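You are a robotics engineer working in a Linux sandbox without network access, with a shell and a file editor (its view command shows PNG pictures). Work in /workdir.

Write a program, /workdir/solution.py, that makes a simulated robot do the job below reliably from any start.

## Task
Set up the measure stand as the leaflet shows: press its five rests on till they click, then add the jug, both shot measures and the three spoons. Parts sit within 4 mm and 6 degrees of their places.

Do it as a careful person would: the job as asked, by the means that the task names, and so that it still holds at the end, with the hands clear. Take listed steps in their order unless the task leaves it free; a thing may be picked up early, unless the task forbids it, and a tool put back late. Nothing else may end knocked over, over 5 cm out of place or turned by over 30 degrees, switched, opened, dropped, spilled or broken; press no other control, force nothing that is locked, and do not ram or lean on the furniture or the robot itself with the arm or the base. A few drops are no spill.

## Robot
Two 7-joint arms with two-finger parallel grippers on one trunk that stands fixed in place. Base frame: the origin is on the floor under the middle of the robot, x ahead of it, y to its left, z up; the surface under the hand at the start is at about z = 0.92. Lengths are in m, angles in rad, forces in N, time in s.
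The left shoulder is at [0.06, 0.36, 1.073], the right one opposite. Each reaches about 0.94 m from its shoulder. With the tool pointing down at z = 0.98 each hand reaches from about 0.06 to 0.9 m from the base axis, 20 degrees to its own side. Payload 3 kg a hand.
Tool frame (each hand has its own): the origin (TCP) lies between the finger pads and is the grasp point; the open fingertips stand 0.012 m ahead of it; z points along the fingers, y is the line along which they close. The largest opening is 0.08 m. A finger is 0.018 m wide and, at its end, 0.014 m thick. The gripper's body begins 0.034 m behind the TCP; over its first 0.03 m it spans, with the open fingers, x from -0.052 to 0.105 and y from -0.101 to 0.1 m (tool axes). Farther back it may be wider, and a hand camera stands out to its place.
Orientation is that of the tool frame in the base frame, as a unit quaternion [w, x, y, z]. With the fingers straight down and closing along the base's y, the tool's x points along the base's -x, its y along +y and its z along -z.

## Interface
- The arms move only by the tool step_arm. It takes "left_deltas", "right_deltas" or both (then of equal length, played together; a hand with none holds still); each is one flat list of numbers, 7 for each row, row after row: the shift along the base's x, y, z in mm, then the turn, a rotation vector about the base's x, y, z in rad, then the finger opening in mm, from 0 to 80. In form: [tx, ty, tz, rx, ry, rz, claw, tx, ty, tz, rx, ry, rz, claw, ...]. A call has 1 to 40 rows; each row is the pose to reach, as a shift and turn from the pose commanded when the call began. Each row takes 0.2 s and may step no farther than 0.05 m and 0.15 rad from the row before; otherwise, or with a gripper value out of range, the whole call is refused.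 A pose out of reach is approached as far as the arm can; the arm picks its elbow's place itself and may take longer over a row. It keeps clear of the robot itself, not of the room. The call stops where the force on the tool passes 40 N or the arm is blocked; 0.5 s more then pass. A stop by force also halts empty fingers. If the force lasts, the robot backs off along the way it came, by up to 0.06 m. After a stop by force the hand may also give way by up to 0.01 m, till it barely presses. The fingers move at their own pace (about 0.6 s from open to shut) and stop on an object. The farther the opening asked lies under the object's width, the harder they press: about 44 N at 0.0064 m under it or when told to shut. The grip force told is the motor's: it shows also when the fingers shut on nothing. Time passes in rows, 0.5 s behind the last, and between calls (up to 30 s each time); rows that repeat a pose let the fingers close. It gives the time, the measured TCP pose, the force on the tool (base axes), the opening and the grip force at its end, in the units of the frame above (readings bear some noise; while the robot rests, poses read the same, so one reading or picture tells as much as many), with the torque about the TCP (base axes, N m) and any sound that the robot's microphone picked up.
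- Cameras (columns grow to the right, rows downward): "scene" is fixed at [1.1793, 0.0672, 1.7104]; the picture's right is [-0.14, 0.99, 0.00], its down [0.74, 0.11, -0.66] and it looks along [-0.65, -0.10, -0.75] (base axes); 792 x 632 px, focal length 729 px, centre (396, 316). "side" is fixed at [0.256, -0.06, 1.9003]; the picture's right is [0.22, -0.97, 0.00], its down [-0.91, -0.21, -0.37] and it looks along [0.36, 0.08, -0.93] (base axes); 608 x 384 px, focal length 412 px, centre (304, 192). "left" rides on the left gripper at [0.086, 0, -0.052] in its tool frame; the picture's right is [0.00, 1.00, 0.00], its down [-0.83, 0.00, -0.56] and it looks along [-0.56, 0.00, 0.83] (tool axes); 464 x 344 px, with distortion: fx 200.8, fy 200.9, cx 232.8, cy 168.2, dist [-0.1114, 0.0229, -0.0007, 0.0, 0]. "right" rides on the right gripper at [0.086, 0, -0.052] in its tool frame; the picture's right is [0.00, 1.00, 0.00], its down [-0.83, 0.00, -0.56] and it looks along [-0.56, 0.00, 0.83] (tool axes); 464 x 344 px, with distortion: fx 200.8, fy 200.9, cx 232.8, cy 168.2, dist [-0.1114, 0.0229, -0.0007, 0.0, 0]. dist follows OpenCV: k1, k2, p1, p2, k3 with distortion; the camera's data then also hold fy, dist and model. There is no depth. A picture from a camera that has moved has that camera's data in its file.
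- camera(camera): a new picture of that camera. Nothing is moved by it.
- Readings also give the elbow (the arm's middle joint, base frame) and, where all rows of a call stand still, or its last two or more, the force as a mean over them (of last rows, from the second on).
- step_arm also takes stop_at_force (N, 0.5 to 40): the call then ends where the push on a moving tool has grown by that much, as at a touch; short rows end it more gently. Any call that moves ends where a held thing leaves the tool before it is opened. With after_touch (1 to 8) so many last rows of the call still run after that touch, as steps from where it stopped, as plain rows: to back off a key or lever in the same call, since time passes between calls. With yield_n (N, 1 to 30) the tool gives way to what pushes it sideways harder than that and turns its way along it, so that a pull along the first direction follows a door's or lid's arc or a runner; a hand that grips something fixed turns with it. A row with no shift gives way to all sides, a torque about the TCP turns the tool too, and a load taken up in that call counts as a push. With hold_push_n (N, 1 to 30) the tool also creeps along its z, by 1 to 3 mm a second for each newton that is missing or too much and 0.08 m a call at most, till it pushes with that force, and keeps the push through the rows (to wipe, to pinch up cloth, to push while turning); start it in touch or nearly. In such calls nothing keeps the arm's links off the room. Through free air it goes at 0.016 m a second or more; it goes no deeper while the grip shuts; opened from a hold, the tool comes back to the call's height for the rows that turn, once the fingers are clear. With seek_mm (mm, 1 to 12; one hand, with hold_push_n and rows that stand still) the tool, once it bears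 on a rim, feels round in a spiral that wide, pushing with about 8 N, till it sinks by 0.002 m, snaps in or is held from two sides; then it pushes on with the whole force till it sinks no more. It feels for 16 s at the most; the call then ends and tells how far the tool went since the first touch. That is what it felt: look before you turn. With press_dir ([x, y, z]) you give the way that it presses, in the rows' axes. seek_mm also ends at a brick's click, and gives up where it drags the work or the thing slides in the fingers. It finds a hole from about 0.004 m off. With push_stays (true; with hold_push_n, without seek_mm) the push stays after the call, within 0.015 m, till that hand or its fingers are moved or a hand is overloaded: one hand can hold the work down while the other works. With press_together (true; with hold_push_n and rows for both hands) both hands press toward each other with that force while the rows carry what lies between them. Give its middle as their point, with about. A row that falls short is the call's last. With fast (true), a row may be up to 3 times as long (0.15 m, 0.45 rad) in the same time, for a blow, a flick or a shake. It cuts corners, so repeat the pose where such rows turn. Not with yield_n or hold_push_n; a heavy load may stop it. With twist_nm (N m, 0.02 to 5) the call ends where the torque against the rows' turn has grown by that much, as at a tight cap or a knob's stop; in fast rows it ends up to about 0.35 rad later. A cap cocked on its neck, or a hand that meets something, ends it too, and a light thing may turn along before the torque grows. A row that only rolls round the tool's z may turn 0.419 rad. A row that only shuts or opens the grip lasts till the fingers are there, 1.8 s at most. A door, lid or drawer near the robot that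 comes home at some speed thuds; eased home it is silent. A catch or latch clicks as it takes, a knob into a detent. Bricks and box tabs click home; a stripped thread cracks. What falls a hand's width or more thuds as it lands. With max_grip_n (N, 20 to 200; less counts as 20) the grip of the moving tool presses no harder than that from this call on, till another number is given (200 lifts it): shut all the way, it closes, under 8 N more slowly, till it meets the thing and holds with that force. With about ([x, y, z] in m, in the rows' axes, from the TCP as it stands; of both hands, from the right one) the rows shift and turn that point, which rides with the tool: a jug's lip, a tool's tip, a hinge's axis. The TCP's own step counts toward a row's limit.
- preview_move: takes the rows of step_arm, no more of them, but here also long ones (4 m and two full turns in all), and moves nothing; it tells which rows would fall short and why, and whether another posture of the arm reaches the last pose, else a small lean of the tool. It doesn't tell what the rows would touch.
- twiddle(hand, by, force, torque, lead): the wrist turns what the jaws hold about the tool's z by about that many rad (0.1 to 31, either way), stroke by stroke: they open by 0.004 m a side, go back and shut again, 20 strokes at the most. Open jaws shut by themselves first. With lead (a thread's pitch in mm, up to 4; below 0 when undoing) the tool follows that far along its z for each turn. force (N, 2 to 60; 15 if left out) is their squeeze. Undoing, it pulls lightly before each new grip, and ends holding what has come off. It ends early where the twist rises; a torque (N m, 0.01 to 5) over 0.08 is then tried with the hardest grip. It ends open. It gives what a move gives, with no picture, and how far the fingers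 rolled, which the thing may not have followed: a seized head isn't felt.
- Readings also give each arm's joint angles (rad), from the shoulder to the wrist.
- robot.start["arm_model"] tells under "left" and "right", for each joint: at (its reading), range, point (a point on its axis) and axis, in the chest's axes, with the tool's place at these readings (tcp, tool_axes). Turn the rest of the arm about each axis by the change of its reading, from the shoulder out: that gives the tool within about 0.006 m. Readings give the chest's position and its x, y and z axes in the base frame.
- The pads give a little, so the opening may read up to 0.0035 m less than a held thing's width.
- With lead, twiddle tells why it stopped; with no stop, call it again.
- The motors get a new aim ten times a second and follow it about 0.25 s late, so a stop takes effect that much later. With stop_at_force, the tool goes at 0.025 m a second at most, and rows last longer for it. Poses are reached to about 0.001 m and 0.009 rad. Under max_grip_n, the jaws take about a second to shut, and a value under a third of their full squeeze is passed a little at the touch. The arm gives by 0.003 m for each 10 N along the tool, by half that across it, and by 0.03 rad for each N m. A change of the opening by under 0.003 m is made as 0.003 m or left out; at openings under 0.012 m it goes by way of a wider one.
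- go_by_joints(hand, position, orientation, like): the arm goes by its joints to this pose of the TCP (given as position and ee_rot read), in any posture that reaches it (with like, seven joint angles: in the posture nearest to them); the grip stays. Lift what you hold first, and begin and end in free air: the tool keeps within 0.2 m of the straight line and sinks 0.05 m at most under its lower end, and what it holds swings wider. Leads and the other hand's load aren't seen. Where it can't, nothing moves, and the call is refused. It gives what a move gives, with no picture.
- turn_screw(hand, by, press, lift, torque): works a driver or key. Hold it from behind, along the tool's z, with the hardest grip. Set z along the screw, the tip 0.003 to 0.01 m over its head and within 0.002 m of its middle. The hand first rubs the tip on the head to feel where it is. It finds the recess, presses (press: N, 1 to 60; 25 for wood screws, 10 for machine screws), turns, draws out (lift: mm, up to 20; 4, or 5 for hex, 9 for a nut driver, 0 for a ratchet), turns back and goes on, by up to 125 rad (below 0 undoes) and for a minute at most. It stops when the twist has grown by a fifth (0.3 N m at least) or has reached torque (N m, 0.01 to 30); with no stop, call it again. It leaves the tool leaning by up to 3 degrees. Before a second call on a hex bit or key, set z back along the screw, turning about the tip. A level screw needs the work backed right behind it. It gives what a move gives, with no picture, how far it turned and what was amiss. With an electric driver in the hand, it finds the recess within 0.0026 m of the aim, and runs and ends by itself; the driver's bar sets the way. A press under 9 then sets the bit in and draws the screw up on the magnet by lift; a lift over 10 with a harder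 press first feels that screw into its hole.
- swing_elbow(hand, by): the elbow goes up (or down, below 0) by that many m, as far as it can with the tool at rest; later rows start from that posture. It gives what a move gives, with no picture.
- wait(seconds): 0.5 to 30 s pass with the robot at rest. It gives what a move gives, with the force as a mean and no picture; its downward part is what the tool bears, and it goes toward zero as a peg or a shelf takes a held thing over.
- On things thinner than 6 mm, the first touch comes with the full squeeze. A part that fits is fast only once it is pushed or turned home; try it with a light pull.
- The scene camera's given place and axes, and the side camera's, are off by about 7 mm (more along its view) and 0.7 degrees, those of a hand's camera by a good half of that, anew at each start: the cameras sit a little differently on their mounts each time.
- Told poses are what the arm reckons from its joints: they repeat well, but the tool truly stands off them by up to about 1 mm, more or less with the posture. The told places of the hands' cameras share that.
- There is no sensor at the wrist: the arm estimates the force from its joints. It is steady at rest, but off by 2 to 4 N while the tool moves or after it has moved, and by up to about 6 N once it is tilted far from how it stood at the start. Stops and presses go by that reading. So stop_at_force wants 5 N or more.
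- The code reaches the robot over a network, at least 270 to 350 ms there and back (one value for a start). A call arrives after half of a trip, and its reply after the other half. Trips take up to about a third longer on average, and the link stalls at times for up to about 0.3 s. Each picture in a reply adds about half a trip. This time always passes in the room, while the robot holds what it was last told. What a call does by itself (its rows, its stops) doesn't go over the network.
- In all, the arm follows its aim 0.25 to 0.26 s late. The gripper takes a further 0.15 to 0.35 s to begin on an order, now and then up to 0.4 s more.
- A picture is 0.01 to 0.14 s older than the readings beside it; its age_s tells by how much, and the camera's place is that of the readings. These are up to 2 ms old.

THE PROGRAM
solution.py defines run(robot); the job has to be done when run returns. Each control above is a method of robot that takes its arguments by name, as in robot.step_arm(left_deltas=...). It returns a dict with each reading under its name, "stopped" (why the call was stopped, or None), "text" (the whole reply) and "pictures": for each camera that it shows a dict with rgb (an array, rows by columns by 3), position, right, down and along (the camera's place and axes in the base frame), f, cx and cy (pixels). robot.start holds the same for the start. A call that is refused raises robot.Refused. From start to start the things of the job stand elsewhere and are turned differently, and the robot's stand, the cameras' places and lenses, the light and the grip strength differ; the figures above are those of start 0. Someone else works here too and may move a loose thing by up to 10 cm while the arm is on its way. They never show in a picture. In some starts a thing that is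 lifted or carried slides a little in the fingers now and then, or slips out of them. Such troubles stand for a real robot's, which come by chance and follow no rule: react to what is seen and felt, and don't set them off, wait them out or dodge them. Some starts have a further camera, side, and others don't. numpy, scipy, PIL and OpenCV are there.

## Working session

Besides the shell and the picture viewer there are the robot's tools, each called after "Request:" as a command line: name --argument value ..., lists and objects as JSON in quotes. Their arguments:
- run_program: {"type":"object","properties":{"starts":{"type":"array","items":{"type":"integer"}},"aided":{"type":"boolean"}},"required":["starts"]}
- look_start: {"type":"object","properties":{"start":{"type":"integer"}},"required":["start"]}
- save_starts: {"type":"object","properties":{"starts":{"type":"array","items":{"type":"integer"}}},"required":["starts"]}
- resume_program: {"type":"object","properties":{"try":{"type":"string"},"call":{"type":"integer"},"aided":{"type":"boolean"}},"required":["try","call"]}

Start 0 reads:
time: 0.0
left_position: [0.5141, 0.1119, 1.2052]
left_ee_rot: [0.0, 0.001, 1.0, 0.0]
left_force: [0.0, 0.0, 0.0]
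left_moment: [0.0, 0.0, 0.0]
left_finger_gap: 0.08
left_grasp_force: 0.0
left_joint angles: [0.389, -0.143, 0.103, 1.888, 0.014, 1.396, 0.487]
left_elbow: [0.0899, 0.338, 1.397]
right_position: [0.5433, -0.3353, 1.1868]
right_ee_rot: [0.0, 0.0, 1.0, 0.0]
right_force: [0.0, 0.0, 0.0]
right_moment: [0.0, 0.0, 0.0]
right_finger_gap: 0.08
right_grasp_force: 0.0
right_joint angles: [0.03, -0.244, 0.019, 2.042, 0.005, 1.344, 0.047]
right_elbow: [0.063, -0.3579, 1.3999]
chest position: [-0.0001, 0.0001, 1.0732]
chest axes: [[1.0, -0.0002, 0.0], [0.0002, 1.0, 0.0], [0.0, 0.0, 1.0]]
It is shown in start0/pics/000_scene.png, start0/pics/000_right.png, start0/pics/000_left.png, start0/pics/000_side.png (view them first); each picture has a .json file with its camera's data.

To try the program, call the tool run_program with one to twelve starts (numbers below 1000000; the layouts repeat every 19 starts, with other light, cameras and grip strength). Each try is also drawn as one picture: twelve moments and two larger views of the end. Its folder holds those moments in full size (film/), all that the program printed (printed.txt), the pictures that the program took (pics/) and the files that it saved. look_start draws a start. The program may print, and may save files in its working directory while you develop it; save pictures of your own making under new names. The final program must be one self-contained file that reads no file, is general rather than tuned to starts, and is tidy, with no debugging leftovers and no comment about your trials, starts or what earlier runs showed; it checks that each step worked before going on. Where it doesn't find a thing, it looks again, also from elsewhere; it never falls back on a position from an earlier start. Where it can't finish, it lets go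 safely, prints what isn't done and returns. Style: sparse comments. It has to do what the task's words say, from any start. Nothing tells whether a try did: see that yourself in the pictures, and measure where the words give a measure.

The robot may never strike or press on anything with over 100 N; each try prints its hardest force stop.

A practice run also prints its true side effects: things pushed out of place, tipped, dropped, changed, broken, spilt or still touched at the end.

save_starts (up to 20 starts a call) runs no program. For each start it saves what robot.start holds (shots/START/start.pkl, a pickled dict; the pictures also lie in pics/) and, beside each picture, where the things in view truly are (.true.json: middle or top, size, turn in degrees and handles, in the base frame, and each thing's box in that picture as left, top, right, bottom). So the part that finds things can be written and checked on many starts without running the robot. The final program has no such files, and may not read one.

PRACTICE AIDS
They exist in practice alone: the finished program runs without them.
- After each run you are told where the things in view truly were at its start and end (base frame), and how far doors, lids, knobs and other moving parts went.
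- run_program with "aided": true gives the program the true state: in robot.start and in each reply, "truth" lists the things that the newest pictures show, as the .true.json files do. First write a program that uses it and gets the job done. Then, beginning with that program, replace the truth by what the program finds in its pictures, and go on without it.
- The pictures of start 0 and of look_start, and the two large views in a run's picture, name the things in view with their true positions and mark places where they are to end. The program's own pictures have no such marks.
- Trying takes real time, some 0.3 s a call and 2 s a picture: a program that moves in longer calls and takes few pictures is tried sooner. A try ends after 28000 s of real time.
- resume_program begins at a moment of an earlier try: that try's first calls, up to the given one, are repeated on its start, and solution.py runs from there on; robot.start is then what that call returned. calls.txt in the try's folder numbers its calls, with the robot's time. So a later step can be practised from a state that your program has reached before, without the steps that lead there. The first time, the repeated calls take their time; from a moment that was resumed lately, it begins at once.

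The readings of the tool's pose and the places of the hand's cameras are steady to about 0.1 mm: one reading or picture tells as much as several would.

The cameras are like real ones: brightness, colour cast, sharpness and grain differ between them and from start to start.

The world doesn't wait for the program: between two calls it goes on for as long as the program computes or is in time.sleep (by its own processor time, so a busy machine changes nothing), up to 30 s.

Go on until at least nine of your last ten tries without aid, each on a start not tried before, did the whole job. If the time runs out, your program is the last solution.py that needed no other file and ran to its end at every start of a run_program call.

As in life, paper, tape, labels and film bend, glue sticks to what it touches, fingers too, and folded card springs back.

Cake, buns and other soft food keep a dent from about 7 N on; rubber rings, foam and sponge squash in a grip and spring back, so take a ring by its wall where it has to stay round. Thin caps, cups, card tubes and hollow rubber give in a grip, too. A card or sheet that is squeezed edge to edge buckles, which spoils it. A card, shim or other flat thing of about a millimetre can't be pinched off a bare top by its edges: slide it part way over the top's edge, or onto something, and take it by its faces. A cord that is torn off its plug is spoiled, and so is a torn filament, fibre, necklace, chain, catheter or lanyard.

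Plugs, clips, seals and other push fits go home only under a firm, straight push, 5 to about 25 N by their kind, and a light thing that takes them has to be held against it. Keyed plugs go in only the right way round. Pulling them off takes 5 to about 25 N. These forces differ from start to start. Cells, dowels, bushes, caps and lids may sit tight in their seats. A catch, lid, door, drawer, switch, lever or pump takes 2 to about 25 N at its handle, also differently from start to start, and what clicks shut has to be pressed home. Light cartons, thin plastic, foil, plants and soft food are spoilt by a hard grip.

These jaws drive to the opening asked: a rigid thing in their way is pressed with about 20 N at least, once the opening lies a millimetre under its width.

```bash
cd /workdir && ls -laR . | head -50 && cat start0/pics/*.json; nproc; free -g; python3 -V; pip list 2>/dev/null
```

```text
.:
total 16
drwxr-xr-x  4 agent agent 4096 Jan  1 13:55 .
drwxr-xr-x 22 root  root  4096 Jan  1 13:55 ..
drwxr-xr-x  2 agent agent 4096 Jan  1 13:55 pics
drwxr-xr-x  3 agent agent 4096 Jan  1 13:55 start0

./pics:
total 8
drwxr-xr-x 2 agent agent 4096 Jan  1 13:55 .
drwxr-xr-x 4 agent agent 4096 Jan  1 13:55 ..

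./start0:
total 12
drwxr-xr-x 3 agent agent 4096 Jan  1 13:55 .
drwxr-xr-x 4 agent agent 4096 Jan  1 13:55 ..
drwxr-xr-x 2 agent agent 4096 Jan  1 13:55 pics

./start0/pics:
total 1660
drwxr-xr-x 2 agent agent   4096 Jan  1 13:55 .
drwxr-xr-x 3 agent agent   4096 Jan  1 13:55 ..
-rw-r--r-- 1 agent agent    271 Jan  1  1970 000_left.json
-rw-r--r-- 1 agent agent 242574 Jan  1  1970 000_left.png
-rw-r--r-- 1 agent agent    272 Jan  1  1970 000_right.json
-rw-r--r-- 1 agent agent 265193 Jan  1  1970 000_right.png
-rw-r--r-- 1 agent agent    198 Jan  1  1970 000_scene.json
-rw-r--r-- 1 agent agent 791548 Jan  1  1970 000_scene.png
-rw-r--r-- 1 agent agent    196 Jan  1  1970 000_side.json
-rw-r--r-- 1 agent agent 366144 Jan  1  1970 000_side.png
{"position": [0.4278, 0.1115, 1.2579], "right": [0.0018, 1.0, -0.0007], "down": [0.827, -0.0011, 0.5621], "along": [0.5621, -0.0016, -0.827], "f": 200.8, "cx": 232.8, "cy": 168.2, "fy": 200.9, "dist": [-0.1114, 0.0229, -0.0007, 0.0, 0], "model": "radial", "age_s": 0.053}{"position": [0.4567, -0.3346, 1.2387], "right": [-0.0003, 1.0, -0.0006], "down": [0.827, 0.0005, 0.5622], "along": [0.5622, -0.0003, -0.827], "f": 200.8, "cx": 232.8, "cy": 168.2, "fy": 200.9, "dist": [-0.1114, 0.0229, -0.0007, 0.0, 0], "model": "radial", "age_s": 0.052}{"position": [1.1793, 0.0672, 1.7104], "right": [-0.1444, 0.9895, 0.0], "down": [0.7439, 0.1086, -0.6594], "along": [-0.6525, -0.0952, -0.7518], "f": 728.9, "cx": 396.0, "cy": 316.0, "age_s": 0.044}{"position": [0.256, -0.06, 1.9003], "right": [0.2228, -0.9749, 0.0], "down": [-0.9067, -0.2072, -0.3673], "along": [0.3581, 0.0818, -0.9301], "f": 412.4, "cx": 304.0, "cy": 192.0, "age_s": 0.096}2
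               total        used        free      shared  buff/cache   available
Mem:               3           0           3           0           0           3
Swap:              0           0           0
Python 3.13.15
```

View /workdir/start0/pics/000_scene.png

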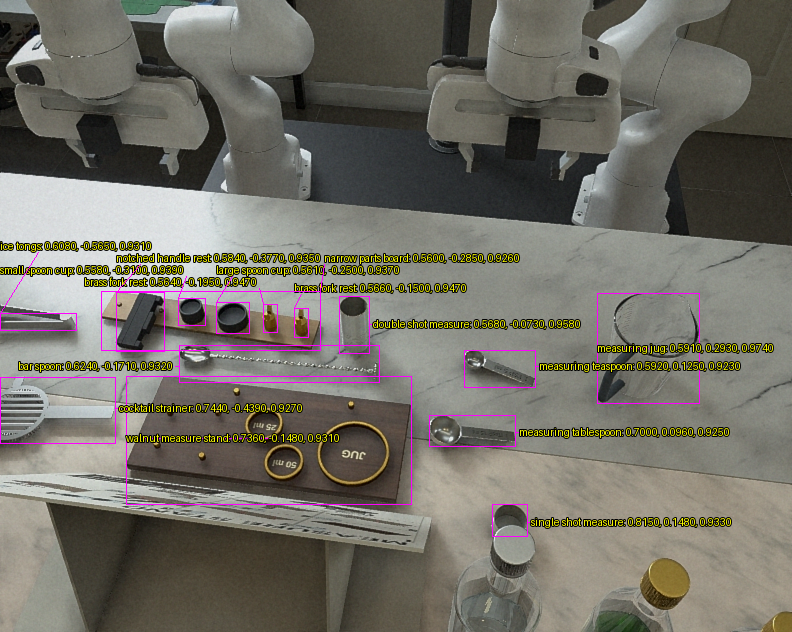

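View /workdir/start0/pics/000_right.png

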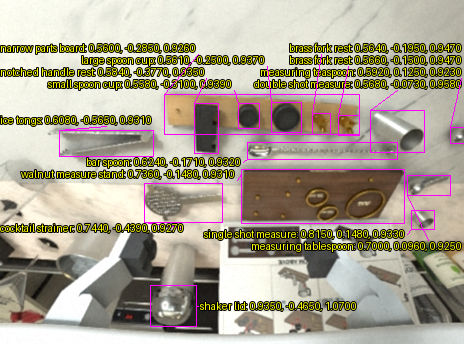

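View /workdir/start0/pics/000_left.png

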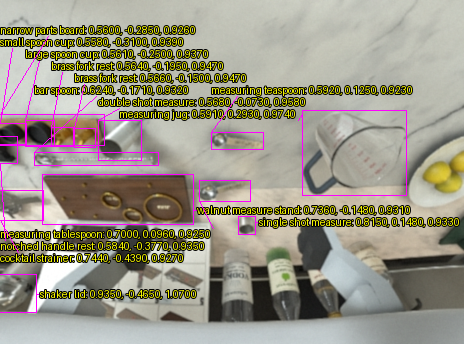

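View /workdir/start0/pics/000_side.png

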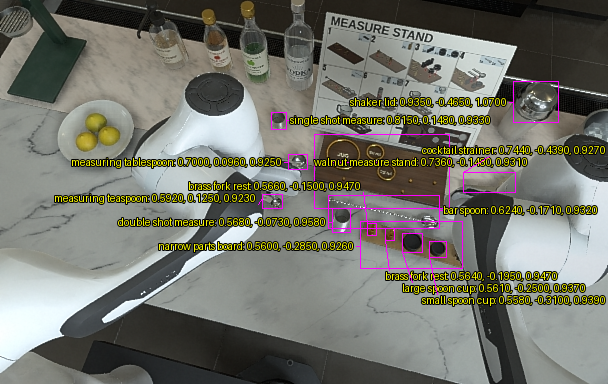

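Request:
save_starts --starts '[0,1,2,3,4,5,6,7,8,9,10,11,12,13,14,15,16,17,18]'

```text
shots/0: start.pkl, pics/000_scene.true.json, pics/000_right.true.json, pics/000_left.true.json, pics/000_side.true.json
shots/1: start.pkl, pics/000_scene.true.json, pics/000_right.true.json, pics/000_left.true.json, pics/000_side.true.json
shots/2: start.pkl, pics/000_scene.true.json, pics/000_right.true.json, pics/000_left.true.json, pics/000_side.true.json
shots/3: start.pkl, pics/000_scene.true.json, pics/000_right.true.json, pics/000_left.true.json, pics/000_side.true.json
shots/4: start.pkl, pics/000_scene.true.json, pics/000_right.true.json, pics/000_left.true.json, pics/000_side.true.json
shots/5: start.pkl, pics/000_scene.true.json, pics/000_right.true.json, pics/000_left.true.json, pics/000_side.true.json
shots/6: start.pkl, pics/000_scene.true.json, pics/000_right.true.json, pics/000_left.true.json, pics/000_side.true.json
shots/7: start.pkl, pics/000_scene.true.json, pics/000_right.true.json, pics/000_left.true.json, pics/000_side.true.json
shots/8: start.pkl, pics/000_scene.true.json, pics/000_right.true.json, pics/000_left.true.json, pics/000_side.true.json
shots/9: start.pkl, pics/000_scene.true.json, pics/000_right.true.json, pics/000_left.true.json, pics/000_side.true.json
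shots/10: start.pkl, pics/000_scene.true.json, pics/000_right.true.json, pics/000_left.true.json, pics/000_side.true.json
shots/11: start.pkl, pics/000_scene.true.json, pics/000_right.true.json, pics/000_left.true.json, pics/000_side.true.json
shots/12: start.pkl, pics/000_scene.true.json, pics/000_right.true.json, pics/000_left.true.json, pics/000_side.true.json
shots/13: start.pkl, pics/000_scene.true.json, pics/000_right.true.json, pics/000_left.true.json, pics/000_side.true.json
shots/14: start.pkl, pics/000_scene.true.json, pics/000_right.true.json, pics/000_left.true.json, pics/000_side.true.json
shots/15: start.pkl, pics/000_scene.true.json, pics/000_right.true.json, pics/000_left.true.json, pics/000_side.true.json
shots/16: start.pkl, pics/000_scene.true.json, pics/000_right.true.json, pics/000_left.true.json, pics/000_side.true.json
shots/17: start.pkl, pics/000_scene.true.json, pics/000_right.true.json, pics/000_left.true.json, pics/000_side.true.json
shots/18: start.pkl, pics/000_scene.true.json, pics/000_right.true.json, pics/000_left.true.json, pics/000_side.true.json
```

```bash
cd /workdir && python3 -c "
import numpy, scipy, cv2, PIL
print(numpy.__version__, scipy.__version__, cv2.__version__, PIL.__version__)
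import pkgutil
print([m.name for m in pkgutil.iter_modules() if not m.name.startswith('_')][:400])
"; which gcc g++ cc; lscpu | head -30
```

```text
2.3.5 1.16.1 4.12.0 12.3.0
['cv2', 'robot_link', 'abc', 'antigravity', 'argparse', 'ast', 'asyncio', 'base64', 'bdb', 'bisect', 'bz2', 'cProfile', 'calendar', 'cmd', 'code', 'codecs', 'codeop', 'collections', 'colorsys', 'compileall', 'concurrent', 'configparser', 'contextlib', 'contextvars', 'copy', 'copyreg', 'csv', 'ctypes', 'curses', 'dataclasses', 'datetime', 'dbm', 'decimal', 'difflib', 'dis', 'doctest', 'email', 'encodings', 'ensurepip', 'enum', 'filecmp', 'fileinput', 'fnmatch', 'fractions', 'ftplib', 'functools', 'genericpath', 'getopt', 'getpass', 'gettext', 'glob', 'graphlib', 'gzip', 'hashlib', 'heapq', 'hmac', 'html', 'http', 'idlelib', 'imaplib', 'importlib', 'inspect', 'io', 'ipaddress', 'json', 'keyword', 'linecache', 'locale', 'logging', 'lzma', 'mailbox', 'mimetypes', 'modulefinder', 'multiprocessing', 'netrc', 'ntpath', 'nturl2path', 'numbers', 'opcode', 'operator', 'optparse', 'os', 'pathlib', 'pdb', 'pickle', 'pickletools', 'pkgutil', 'platform', 'plistlib', 'poplib', 'posixpath', 'pprint', 'profile', 'pstats', 'pty', 'py_compile', 'pyclbr', 'pydoc', 'pydoc_data', 'queue', 'quopri', 'random', 're', 'reprlib', 'rlcompleter', 'runpy', 'sched', 'secrets', 'selectors', 'shelve', 'shlex', 'shutil', 'signal', 'site', 'smtplib', 'socket', 'socketserver', 'sqlite3', 'sre_compile', 'sre_constants', 'sre_parse', 'ssl', 'stat', 'statistics', 'string', 'stringprep', 'struct', 'subprocess', 'symtable', 'sysconfig', 'tabnanny', 'tarfile', 'tempfile', 'test', 'textwrap', 'this', 'threading', 'timeit', 'tkinter', 'token', 'tokenize', 'tomllib', 'trace', 'traceback', 'tracemalloc', 'tty', 'turtle', 'turtledemo', 'types',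 'typing', 'unittest', 'urllib', 'uuid', 'venv', 'warnings', 'wave', 'weakref', 'webbrowser', 'wsgiref', 'xml', 'xmlrpc', 'zipapp', 'zipfile', 'zipimport', 'zoneinfo', 'array', 'binascii', 'cmath', 'fcntl', 'grp', 'math', 'mmap', 'pyexpat', 'readline', 'resource', 'select', 'syslog', 'termios', 'unicodedata', 'xxlimited', 'xxlimited_35', 'xxsubtype', 'zlib', 'OpenGL', 'PIL', 'absl', 'etils', 'fsspec', 'glfw', 'importlib_resources', 'mujoco', 'numpy', 'scipy', 'typing_extensions', 'zipp']which: no gcc in (/usr/local/sbin:/usr/local/bin:/usr/sbin:/usr/bin:/sbin:/bin)
which: no g++ in (/usr/local/sbin:/usr/local/bin:/usr/sbin:/usr/bin:/sbin:/bin)
which: no cc in (/usr/local/sbin:/usr/local/bin:/usr/sbin:/usr/bin:/sbin:/bin)
bash: lscpu: command not found
```

```bash
cd /workdir && ls -R shots/0 && python3 -c "
import json
d=json.load(open('shots/0/pics/000_scene.true.json'))
print(json.dumps(d,indent=0)[:6000].replace('\n',' '))
import pickle
s=pickle.load(open('shots/0/start.pkl','rb'))
for k,v in s.items():
    if k=='pictures':
        for c,p in v.items(): print(c,{a:(b if a!='rgb' else b.shape) for a,b in p.items()})
    else: print(k,v)
"
```

```text
shots/0:
pics
start.pkl

shots/0/pics:
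000_left.json
000_left.png
000_left.true.json
000_right.json
000_right.png
000_right.true.json
000_scene.json
000_scene.png
000_scene.true.json
000_side.json
000_side.png
000_side.true.json
{ "time_s": 0.0, "things": [ { "name": "walnut measure stand", "centre": [ 0.736, -0.148, 0.931 ], "size": [ 0.33, 0.135, 0.022 ], "yaw": -90.0, "tilt": 0, "foot_top_z": [ 0.92, 0.942 ], "box": [ 126, 376, 411, 504 ] }, { "name": "measuring jug", "centre": [ 0.591, 0.293, 0.974 ], "size": [ 0.149, 0.099, 0.108 ], "yaw": 142.0, "tilt": 0, "foot_top_z": [ 0.92, 1.028 ], "box": [ 597, 293, 699, 403 ] }, { "name": "double shot measure", "centre": [ 0.568, -0.073, 0.958 ], "size": [ 0.037, 0.037, 0.076 ], "yaw": -113.0, "tilt": 0, "foot_top_z": [ 0.92, 0.996 ], "box": [ 339, 296, 369, 353 ] }, { "name": "single shot measure", "centre": [ 0.815, 0.148, 0.933 ], "size": [ 0.037, 0.037, 0.026 ], "yaw": 16.0, "tilt": 0, "foot_top_z": [ 0.92, 0.946 ], "box": [ 492, 504, 527, 536 ] }, { "name": "measuring tablespoon", "centre": [ 0.7, 0.096, 0.925 ], "size": [ 0.111, 0.039, 0.021 ], "yaw": -81.0, "tilt": 12, "foot_top_z": [ 0.903, 0.946 ], "box": [ 429, 415, 515, 446 ] }, { "name": "measuring teaspoon", "centre": [ 0.592, 0.125, 0.923 ], "size": [ 0.099, 0.027, 0.015 ], "yaw": -103.0, "tilt": 9, "foot_top_z": [ 0.908, 0.938 ], "box": [ 464, 350, 535, 387 ] }, { "name": "bar spoon", "centre": [ 0.624, -0.171, 0.932 ], "size": [ 0.274, 0.028, 0.026 ], "yaw": -90.0, "tilt": 0, "foot_top_z": [ 0.918, 0.946 ], "box": [ 179, 345, 379, 382 ] }, { "name": "brass fork rest", "centre": [ 0.566, -0.15, 0.947 ], "size": [ 0.017, 0.021, 0.038 ], "yaw": -93.0, "tilt": 0, "foot_top_z": [ 0.928, 0.966 ], "box": [ 294, 308, 308, 337 ] }, { "name": "brass fork rest", "centre": [ 0.564, -0.195, 0.947 ], "size": [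 0.017, 0.021, 0.038 ], "yaw": -93.0, "tilt": 0, "foot_top_z": [ 0.928, 0.966 ], "box": [ 263, 304, 277, 332 ] }, { "name": "large spoon cup", "centre": [ 0.561, -0.25, 0.937 ], "size": [ 0.043, 0.043, 0.018 ], "yaw": -93.0, "tilt": 0, "foot_top_z": [ 0.928, 0.946 ], "box": [ 216, 302, 249, 333 ] }, { "name": "small spoon cup", "centre": [ 0.558, -0.31, 0.939 ], "size": [ 0.033, 0.033, 0.021 ], "yaw": -93.0, "tilt": 0, "foot_top_z": [ 0.928, 0.949 ], "box": [ 178, 298, 205, 325 ] }, { "name": "notched handle rest", "centre": [ 0.584, -0.377, 0.935 ], "size": [ 0.014, 0.084, 0.034 ], "yaw": -3.0, "tilt": 90, "foot_top_z": [ 0.92, 0.949 ], "box": [ 116, 292, 164, 351 ] }, { "name": "narrow parts board", "centre": [ 0.56, -0.285, 0.926 ], "size": [ 0.31, 0.05, 0.012 ], "yaw": -93.0, "tilt": 0, "foot_top_z": [ 0.92, 0.932 ], "box": [ 101, 291, 320, 350 ] }, { "name": "ice tongs", "centre": [ 0.608, -0.565, 0.931 ], "size": [ 0.184, 0.031, 0.022 ], "yaw": -87.0, "tilt": 0, "foot_top_z": [ 0.92, 0.942 ], "handles": [ [ 0.599, -0.552, 0.931 ] ], "box": [ 0, 313, 76, 330 ] }, { "name": "cocktail strainer", "centre": [ 0.744, -0.439, 0.927 ], "size": [ 0.166, 0.11, 0.015 ], "yaw": -82.0, "tilt": 0, "foot_top_z": [ 0.919, 0.934 ], "box": [ 0, 377, 115, 443 ] }, { "name": "shaker lid", "centre": [ 0.935, -0.465, 1.07 ], "size": [ 0.093, 0.091, 0.056 ], "yaw": -90.0, "tilt": 0, "foot_top_z": [ 1.042, 1.098 ] } ] }
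stopped None
text time: 0.0
left_position: [0.5141, 0.1119, 1.2052]
left_ee_rot: [0.0, 0.001, 1.0, 0.0]
left_force: [0.0, 0.0, 0.0]
left_moment: [0.0, 0.0, 0.0]
left_finger_gap: 0.08
left_grasp_force: 0.0
left_joint angles: [0.389, -0.143, 0.103, 1.888, 0.014, 1.396, 0.487]
left_elbow: [0.0899, 0.338, 1.397]
right_position: [0.5433, -0.3353, 1.1868]
right_ee_rot: [0.0, 0.0, 1.0, 0.0]
right_force: [0.0, 0.0, 0.0]
right_moment: [0.0, 0.0, 0.0]
right_finger_gap: 0.08
right_grasp_force: 0.0
right_joint angles: [0.03, -0.244, 0.019, 2.042, 0.005, 1.344, 0.047]
right_elbow: [0.063, -0.3579, 1.3999]
chest position: [-0.0001, 0.0001, 1.0732]
chest axes: [[1.0, -0.0002, 0.0], [0.0002, 1.0, 0.0], [0.0, 0.0, 1.0]]
time 0.0
left_position [0.5141, 0.1119, 1.2052]
left_ee_rot [0.0, 0.001, 1.0, 0.0]
left_force [0.0, 0.0, 0.0]
left_moment [0.0, 0.0, 0.0]
left_finger_gap 0.08
left_grasp_force 0.0
left_joint angles [0.389, -0.143, 0.103, 1.888, 0.014, 1.396, 0.487]
left_elbow [0.0899, 0.338, 1.397]
right_position [0.5433, -0.3353, 1.1868]
right_ee_rot [0.0, 0.0, 1.0, 0.0]
right_force [0.0, 0.0, 0.0]
right_moment [0.0, 0.0, 0.0]
right_finger_gap 0.08
right_grasp_force 0.0
right_joint angles [0.03, -0.244, 0.019, 2.042, 0.005, 1.344, 0.047]
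right_elbow [0.063, -0.3579, 1.3999]
chest position [-0.0001, 0.0001, 1.0732]
chest axes [[1.0, -0.0002, 0.0], [0.0002, 1.0, 0.0], [0.0, 0.0, 1.0]]
scene {'position': array([1.1793, 0.0672, 1.7104]), 'right': array([-0.1444,  0.9895,  0.    ]), 'down': array([ 0.7439,  0.1086, -0.6594]), 'along': array([-0.6525, -0.0952, -0.7518]), 'f': 728.9, 'cx': 396.0, 'cy': 316.0, 'age_s': 0.044, 'rgb': (632, 792, 3)}
right {'position': array([ 0.4567, -0.3346,  1.2387]), 'right': array([-3.e-04,  1.e+00, -6.e-04]), 'down': array([8.270e-01, 5.000e-04, 5.622e-01]), 'along': array([ 5.622e-01, -3.000e-04, -8.270e-01]), 'f': 200.8, 'cx': 232.8, 'cy': 168.2, 'fy': 200.9, 'dist': array([-0.1114,  0.0229, -0.0007,  0.    ,  0.    ]), 'model': 'radial', 'age_s': 0.052, 'rgb': (344, 464, 3)}
left {'position': array([0.4278, 0.1115, 1.2579]), 'right': array([ 1.8e-03,  1.0e+00, -7.0e-04]), 'down': array([ 0.827 , -0.0011,  0.5621]), 'along': array([ 0.5621, -0.0016, -0.827 ]), 'f': 200.8, 'cx': 232.8, 'cy': 168.2, 'fy': 200.9, 'dist': array([-0.1114,  0.0229, -0.0007,  0.    ,  0.    ]), 'model': 'radial', 'age_s': 0.053, 'rgb': (344, 464, 3)}
side {'position': array([ 0.256 , -0.06  ,  1.9003]), 'right': array([ 0.2228, -0.9749,  0.    ]), 'down': array([-0.9067, -0.2072, -0.3673]), 'along': array([ 0.3581,  0.0818, -0.9301]), 'f': 412.4, 'cx': 304.0, 'cy': 192.0, 'age_s': 0.096, 'rgb': (384, 608, 3)}
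arm_model {'left': {'at': [0.38938, -0.14312, 0.10245, 1.88757, 0.01466, 1.39644, 0.48712], 'range': [[-2.86234, 2.86234], [-1.72788, 1.72788], [-2.86234, 2.86234], [0.10472, 3.03687], [-2.86234, 2.86234], [-0.57596, 3.12414], [-3.64774, 2.07694]], 'point': [[0.06, 0.36, 0.0], [0.06, 0.36, 0.0], [0.0183, 0.3771, 0.3128], [0.0902, 0.3385, 0.3245], [0.4363, 0.1533, 0.3391], [0.4363, 0.1533, 0.3391], [0.514, 0.1121, 0.2321]], 'axis': [[0.0, 0.0, -1.0], [0.3796, 0.9252, 0.0], [0.132, -0.0542, -0.9898], [0.4712, 0.8819, 0.0146], [-0.8698, 0.4619, 0.1735], [0.469, 0.8832, 0.0002], [0.0, -0.0002, 1.0]], 'slides': [False, False, False, False, False, False, False], 'tcp': [0.514, 0.1121, 0.1321], 'tool_axes': [[-1.0, 0.001, 0.0], [0.001, 1.0, 0.0002], [0.0, 0.0002, -1.0]]}, 'right': {'at': [0.02897, -0.24504, 0.02007, 2.04204, 0.00506, 1.34478, 0.04677], 'range': [[-2.86234, 2.86234], [-1.72788, 1.72788], [-2.86234, 2.86234], [0.10472, 3.03687], [-2.86234, 2.86234], [-0.57596, 3.12414], [-3.64774, 2.07694]], 'point': [[0.06, -0.36, 0.0], [0.06, -0.36, 0.0], [-0.0166, -0.3622, 0.3066], [0.0633, -0.3583, 0.3266], [0.4556, -0.3393, 0.3208], [0.4556, -0.3393, 0.3208], [0.5434, -0.3351, 0.2138]], 'axis': [[0.0, 0.0, 1.0], [-0.029, 0.9996, 0.0], [-0.2426, -0.007, 0.9701], [-0.0484, 0.9988, -0.0049], [0.9734, 0.0461, -0.2243], [-0.0473, 0.9989, 0.0], [-0.0002, 0.0, -1.0]], 'slides': [False, False, False, False, False, False, False], 'tcp': [0.5434, -0.3351, 0.1138], 'tool_axes': [[-1.0, -0.0005, 0.0002], [-0.0005, 1.0, 0.0], [-0.0002, 0.0, -1.0]]}}
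```

```bash
cd /workdir && python3 -c "
import cv2, numpy as np
ims=[cv2.imread(f'shots/{i}/pics/000_scene.png') for i in range(19)]
print([i.shape for i in ims])
print([cv2.imread(f'shots/{i}/pics/000_side.png').shape for i in range(19)])
print([cv2.imread(f'shots/{i}/pics/000_left.png').shape for i in range(19)])
import os
os.makedirs('v',exist_ok=True)
for k in range(5):
    L=[cv2.resize(i,(792,632)) for i in ims[k*4:k*4+4]]
    while len(L)<4: L.append(L[0]*0)
    cv2.imwrite(f'v/scenes{k}.png',np.vstack([np.hstack(L[:2]),np.hstack(L[2:])]))
"
```

```text
[(632, 792, 3), (632, 792, 3), (632, 792, 3), (632, 792, 3), (632, 792, 3), (632, 792, 3), (632, 792, 3), (632, 792, 3), (632, 792, 3), (632, 792, 3), (632, 792, 3), (632, 792, 3), (632, 792, 3), (632, 792, 3), (632, 792, 3), (632, 792, 3), (632, 792, 3), (632, 792, 3), (632, 792, 3)]
[(384, 608, 3), (384, 608, 3), (384, 608, 3), (384, 608, 3), (384, 608, 3), (384, 608, 3), (384, 608, 3), (384, 608, 3), (384, 608, 3), (384, 608, 3), (384, 608, 3), (384, 608, 3), (384, 608, 3), (384, 608, 3), (384, 608, 3), (384, 608, 3), (384, 608, 3), (384, 608, 3), (384, 608, 3)]
[(344, 464, 3), (344, 464, 3), (344, 464, 3), (344, 464, 3), (344, 464, 3), (344, 464, 3), (344, 464, 3), (344, 464, 3), (344, 464, 3), (344, 464, 3), (344, 464, 3), (344, 464, 3), (344, 464, 3), (344, 464, 3), (344, 464, 3), (344, 464, 3), (344, 464, 3), (344, 464, 3), (344, 464, 3)]
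```

View /workdir/v/scenes0.png

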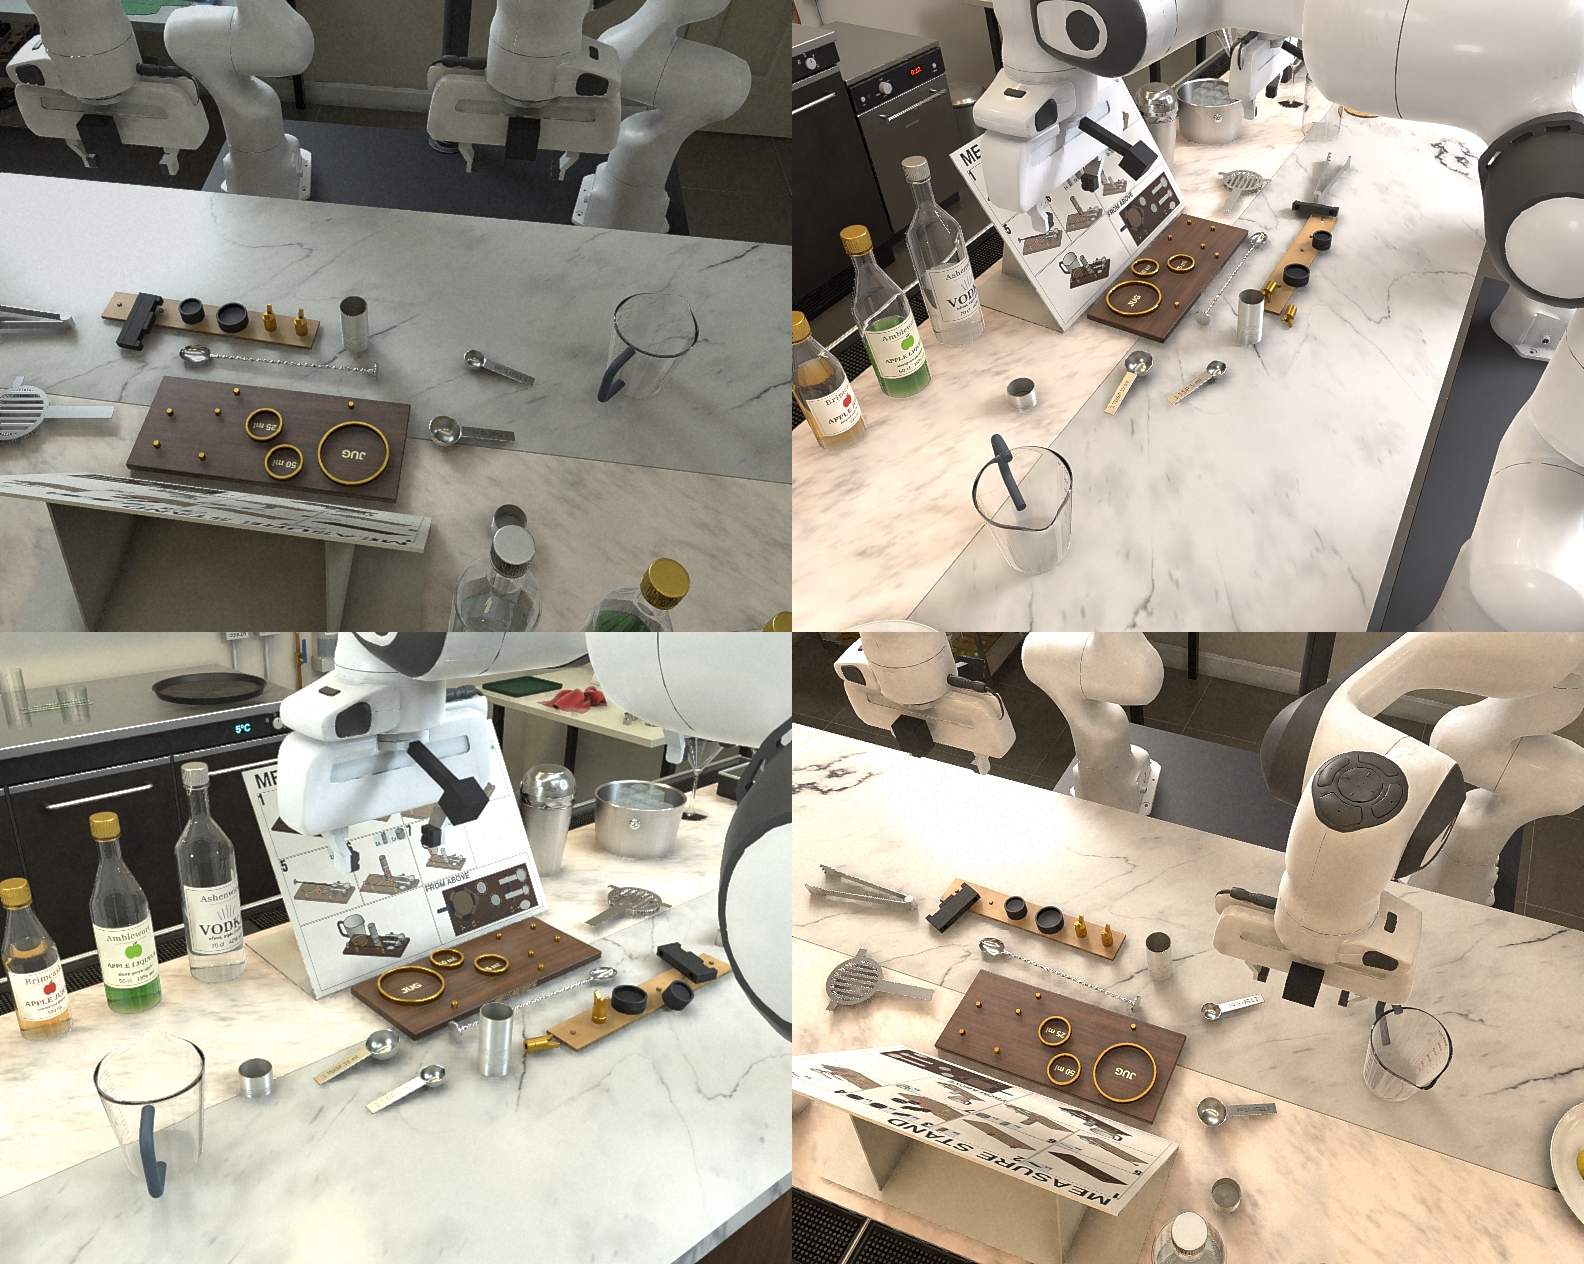

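View /workdir/v/scenes1.png

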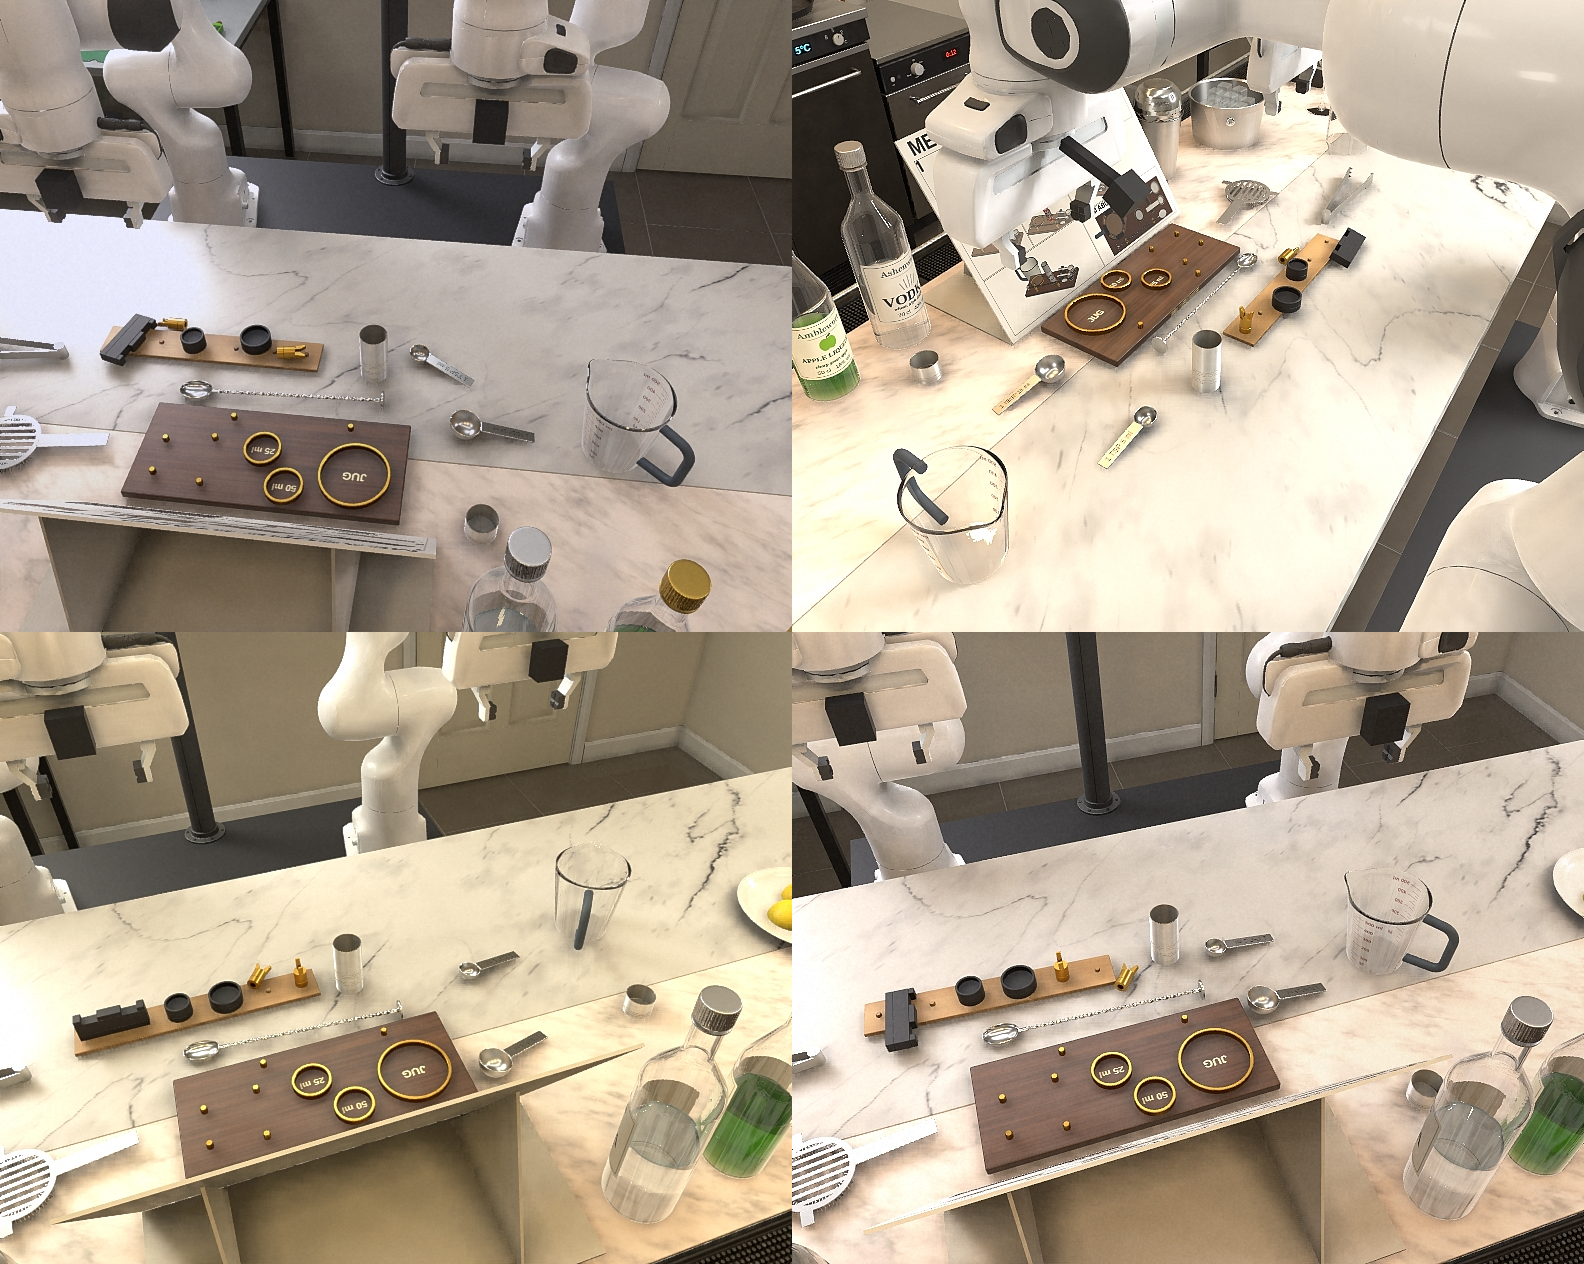

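```bash
cd /workdir && cat > truth.py <<'E'
import json,glob
def truth(i):
    T=[]
    for c in ['scene','side','left','right']:
        try: d=json.load(open(f'/workdir/shots/{i}/pics/000_{c}.true.json'))
        except FileNotFoundError: continue
        for t in d['things']:
            if not any(t['name']==u['name'] and t['centre']==u['centre'] for u in T): T.append(t)
    return T
E
python3 -c "
from truth import *
import pickle
names=['walnut measure stand','narrow parts board','measuring jug','double shot measure','single shot measure','measuring tablespoon','measuring teaspoon','bar spoon','brass fork rest','large spoon cup','small spoon cup','notched handle rest']
TT=[truth(i) for i in range(19)]
for n in names:
    print(n)
    for i in range(19):
        for t in TT[i]:
            if t['name']==n and not (n=='brass fork rest' and i>5): print('  ',i,t['centre'],t['size'],t['yaw'],t['tilt'])
" | cut -c1-70 | column -c 200 2>/dev/null || true
```

```text
Exception ignored on flushing sys.stdout:
BrokenPipeError: [Errno 32] Broken pipe
```

```bash
cd /workdir && python3 -c "
from truth import *
import pickle
names=['walnut measure stand','narrow parts board','measuring jug','double shot measure','single shot measure','measuring tablespoon','measuring teaspoon','bar spoon','brass fork rest','large spoon cup','small spoon cup','notched handle rest']
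TT=[truth(i) for i in range(19)]
for n in names:
    print(n)
    L=[]
    for i in range(19):
        for t in TT[i]:
            if t['name']==n: L.append('%d:%s y%d t%d'%(i,','.join('%d'%round(1000*c) for c in t['centre']),t['yaw'],t['tilt']))
    print(' | '.join(L))
    print(set(tuple(t['size']) for T in TT for t in T if t['name']==n))
print(set(t['name'] for T in TT for t in T))
"
```

```text
walnut measure stand
0:736,-148,931 y-90 t0 | 1:636,2,931 y-90 t0 | 2:736,2,931 y-90 t0 | 3:686,-148,931 y-90 t0 | 4:736,-48,931 y-90 t0 | 5:636,2,931 y-90 t0 | 6:736,52,931 y-90 t0 | 7:636,-148,931 y-90 t0 | 8:736,52,931 y-90 t0 | 9:636,-148,931 y-90 t0 | 10:636,-98,931 y-90 t0 | 11:736,-98,931 y-90 t0 | 12:686,-48,931 y-90 t0 | 13:686,-48,931 y-90 t0 | 14:636,52,931 y-90 t0 | 15:686,-98,931 y-90 t0 | 16:686,2,931 y-90 t0 | 17:636,-98,931 y-90 t0 | 18:686,52,931 y-90 t0
{(0.33, 0.135, 0.022)}
narrow parts board
0:560,-285,926 y-93 t0 | 1:462,-125,926 y-90 t0 | 2:562,-125,926 y-90 t0 | 3:503,-288,926 y-92 t0 | 4:562,-175,926 y-90 t0 | 5:462,-125,926 y-90 t0 | 6:559,-68,926 y-90 t0 | 7:458,-272,926 y-93 t0 | 8:562,-75,926 y-90 t0 | 9:452,-254,926 y-90 t0 | 11:566,-227,926 y-90 t0 | 12:504,-176,926 y-92 t0 | 13:506,-179,926 y-91 t0 | 14:462,-75,926 y-90 t0 | 15:512,-225,926 y-90 t0 | 16:512,-125,926 y-90 t0 | 18:510,-50,926 y-92 t0
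{(0.31, 0.05, 0.012)}
measuring jug
0:591,293,974 y142 t0 | 1:560,514,974 y148 t0 | 2:649,493,974 y-26 t0 | 3:555,292,974 y26 t0 | 4:683,385,974 y-139 t0 | 5:548,472,974 y176 t0 | 6:589,472,974 y145 t0 | 7:567,234,974 y-148 t0 | 8:761,441,974 y-47 t0 | 9:714,278,974 y64 t0 | 10:611,405,974 y-141 t0 | 11:760,426,974 y-18 t0 | 12:668,350,974 y113 t0 | 13:537,364,974 y-33 t0 | 14:525,553,974 y35 t0 | 15:752,290,974 y3 t0 | 16:669,468,974 y34 t0 | 17:478,358,974 y47 t0 | 18:649,513,974 y177 t0
{(0.149, 0.099, 0.108)}
double shot measure
0:568,-73,958 y-113 t0 | 1:462,92,958 y-78 t0 | 2:578,124,958 y-85 t0 | 3:523,-61,958 y-87 t0 | 4:576,57,958 y-83 t0 | 5:456,124,958 y-116 t0 | 6:574,130,958 y-102 t0 | 7:460,-44,958 y-85 t0 | 8:569,133,958 y-95 t0 | 9:474,-58,958 y-104 t0 | 10:464,-18,958 y-105 t0 | 11:566,4,958 y-101 t0 | 12:516,24,958 y-93 t0 | 13:511,58,958 y-72 t0 | 14:468,149,958 y-77 t0 | 15:505,17,958 y-119 t0 | 16:507,91,958 y-93 t0 | 17:457,1,958 y-93 t0 | 18:507,170,958 y-80 t0
{(0.037, 0.037, 0.076)}
single shot measure
0:815,148,933 y16 t0 | 1:688,351,933 y21 t0 | 2:709,356,933 y103 t0 | 3:809,136,933 y-145 t0 | 4:796,209,933 y126 t0 | 5:770,313,933 y115 t0 | 6:741,470,933 y14 t0 | 7:761,167,933 y-20 t0 | 8:565,417,933 y15 t0 | 9:475,224,933 y90 t0 | 10:735,159,933 y86 t0 | 11:835,251,933 y31 t0 | 12:712,208,933 y-167 t0 | 13:742,274,933 y56 t0 | 14:772,313,933 y-88 t0 | 15:708,170,933 y-127 t0 | 16:750,332,933 y-162 t0 | 17:670,211,933 y-176 t0 | 18:764,358,933 y118 t0
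{(0.037, 0.037, 0.026)}
measuring tablespoon
0:700,96,925 y-81 t12 | 1:571,266,925 y-89 t12 | 2:673,244,925 y-93 t12 | 3:700,115,925 y-63 t12 | 4:662,218,925 y-90 t12 | 5:636,260,925 y-101 t12 | 6:760,282,925 y-70 t12 | 7:582,76,925 y-86 t12 | 8:683,276,925 y-86 t12 | 9:615,103,925 y-63 t12 | 10:642,184,925 y-57 t12 | 11:758,129,925 y-74 t12 | 12:647,178,925 y-87 t12 | 13:623,179,925 y-81 t12 | 14:663,333,925 y-50 t12 | 15:645,137,925 y-91 t12 | 16:670,280,925 y-69 t12 | 17:603,141,925 y-85 t12 | 18:634,297,925 y-95 t12
{(0.111, 0.039, 0.021)}
measuring teaspoon
0:592,125,923 y-103 t9 | 1:485,222,923 y-114 t9 | 2:598,232,923 y-94 t9 | 3:549,63,923 y-50 t9 | 4:560,147,923 y-117 t9 | 5:481,260,923 y-92 t9 | 6:607,320,923 y-77 t9 | 7:476,54,923 y-88 t9 | 8:608,328,923 y-92 t9 | 9:515,98,923 y-75 t9 | 10:502,143,923 y-80 t9 | 11:676,177,923 y-95 t9 | 12:516,162,923 y-47 t9 | 13:500,187,923 y-73 t9 | 14:521,319,923 y-114 t9 | 15:582,165,923 y-85 t9 | 16:567,213,923 y-69 t9 | 17:447,131,923 y-68 t9 | 18:552,323,923 y-101 t9
{(0.099, 0.027, 0.015)}
bar spoon
0:624,-171,932 y-90 t0 | 1:541,-37,932 y-88 t0 | 2:638,-9,932 y-93 t0 | 3:585,-204,932 y-95 t0 | 4:636,-59,932 y-89 t0 | 5:543,-28,932 y-89 t0 | 6:640,39,932 y-95 t0 | 7:535,-157,932 y-93 t0 | 8:639,32,932 y-93 t0 | 9:528,-135,932 y-89 t0 | 10:534,-157,932 y-92 t0 | 11:635,-95,932 y-95 t0 | 12:584,-76,932 y-89 t0 | 13:596,-62,932 y-92 t0 | 14:540,39,932 y-95 t0 | 15:593,-123,932 y-93 t0 | 16:579,-2,932 y-88 t0 | 17:540,-111,932 y-95 t0 | 18:594,28,932 y-91 t0
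{(0.274, 0.028, 0.026)}
brass fork rest
0:566,-150,947 y-93 t0 | 0:564,-195,947 y-93 t0 | 1:421,30,928 y-174 t90 | 1:470,-4,936 y-179 t90 | 2:570,56,928 y-110 t90 | 2:562,-35,947 y-90 t0 | 3:508,-153,947 y-92 t0 | 3:506,-198,947 y-92 t0 | 4:566,-59,936 y163 t90 | 4:524,-245,928 y179 t90 | 5:462,10,947 y-90 t0 | 5:498,-194,928 y-2 t90 | 6:558,67,947 y-90 t0 | 6:532,15,936 y141 t90 | 7:486,-105,928 y54 t90 | 7:462,-183,947 y-93 t0 | 8:520,-229,928 y154 t90 | 8:562,15,947 y-90 t0 | 9:434,-113,936 y-159 t90 | 9:452,-164,947 y-90 t0 | 10:476,-81,936 y-136 t90 | 10:462,-135,947 y-90 t0 | 11:530,-302,928 y135 t90 | 11:529,-126,928 y-170 t90 | 12:509,-42,947 y-92 t0 | 12:535,-312,928 y-11 t90 | 13:520,-3,928 y-32 t90 | 13:524,-91,936 y46 t90 | 14:510,98,928 y-151 t90 | 14:403,139,928 y0 t90 | 15:512,-90,947 y-90 t0 | 15:512,-135,947 y-90 t0 | 16:512,10,947 y-90 t0 | 16:512,-35,947 y-90 t0 | 17:479,-58,928 y61 t90 | 17:440,-118,936 y-122 t90 | 18:516,85,947 y-92 t0 | 18:514,40,947 y-92 t0
{(0.017, 0.021, 0.038)}
large spoon cup
0:561,-250,937 y-93 t0 | 1:444,-65,937 y-65 t0 | 2:562,-90,937 y-90 t0 | 3:505,-253,937 y-92 t0 | 4:549,-114,937 y144 t0 | 5:441,-76,937 y-73 t0 | 6:558,-33,937 y-90 t0 | 7:460,-237,937 y-93 t0 | 8:562,-40,937 y-90 t0 | 9:452,-219,937 y-90 t0 | 10:462,-190,937 y-90 t0 | 11:566,-192,937 y-90 t0 | 12:505,-142,937 y-92 t0 | 13:506,-144,937 y-91 t0 | 14:496,-141,935 y-19 t17 | 15:498,-328,937 y-79 t0 | 16:512,-90,937 y-90 t0 | 17:460,-193,937 y-90 t0 | 18:512,-15,937 y-92 t0
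{(0.043, 0.043, 0.018)}
small spoon cup
0:558,-310,939 y-93 t0 | 1:438,-180,939 y40 t0 | 2:531,-147,937 y-79 t28 | 3:502,-313,939 y-92 t0 | 4:562,-200,939 y-90 t0 | 5:462,-150,939 y-90 t0 | 6:559,-93,939 y-90 t0 | 7:457,-297,939 y-93 t0 | 8:562,-100,939 y-90 t0 | 9:452,-279,939 y-90 t0 | 10:462,-273,939 y-76 t0 | 11:567,-252,939 y-90 t0 | 12:503,-201,939 y-92 t0 | 13:506,-204,939 y-91 t0 | 14:430,-145,936 y99 t25 | 15:512,-250,939 y-90 t0 | 16:512,-150,939 y-90 t0 | 17:459,-253,939 y-90 t0 | 18:509,-74,939 y-92 t0
{(0.033, 0.033, 0.021)}
notched handle rest
0:584,-377,935 y-3 t90 | 1:485,-288,933 y-82 t111 | 2:578,-227,935 y26 t90 | 3:532,-410,934 y-2 t87 | 4:567,-292,935 y-72 t90 | 5:425,-262,932 y-174 t72 | 6:559,-173,945 y0 t0 | 7:473,-382,935 y-33 t90 | 8:591,-173,934 y0 t85 | 9:453,-359,945 y0 t0 | 10:489,-367,935 y0 t83 | 11:567,-332,945 y0 t0 | 12:501,-281,945 y-2 t0 | 13:505,-284,945 y-1 t0 | 14:459,-245,931 y-88 t75 | 15:481,-383,933 y-151 t69 | 16:479,-215,934 y180 t84 | 17:483,-322,935 y55 t90 | 18:484,-135,935 y-178 t90
{(0.014, 0.084, 0.034)}
{'narrow parts board', 'brass fork rest', 'apple liqueur bottle', 'shaker lid', 'notched handle rest', 'bar spoon', 'measuring teaspoon', 'vodka bottle', 'large spoon cup', 'ice tongs', 'cocktail strainer', 'measuring tablespoon', 'measuring jug', 'double shot measure', 'vodka bottle cap', 'walnut measure stand', 'single shot measure', 'small spoon cup', 'apple liqueur bottle cap'}
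```

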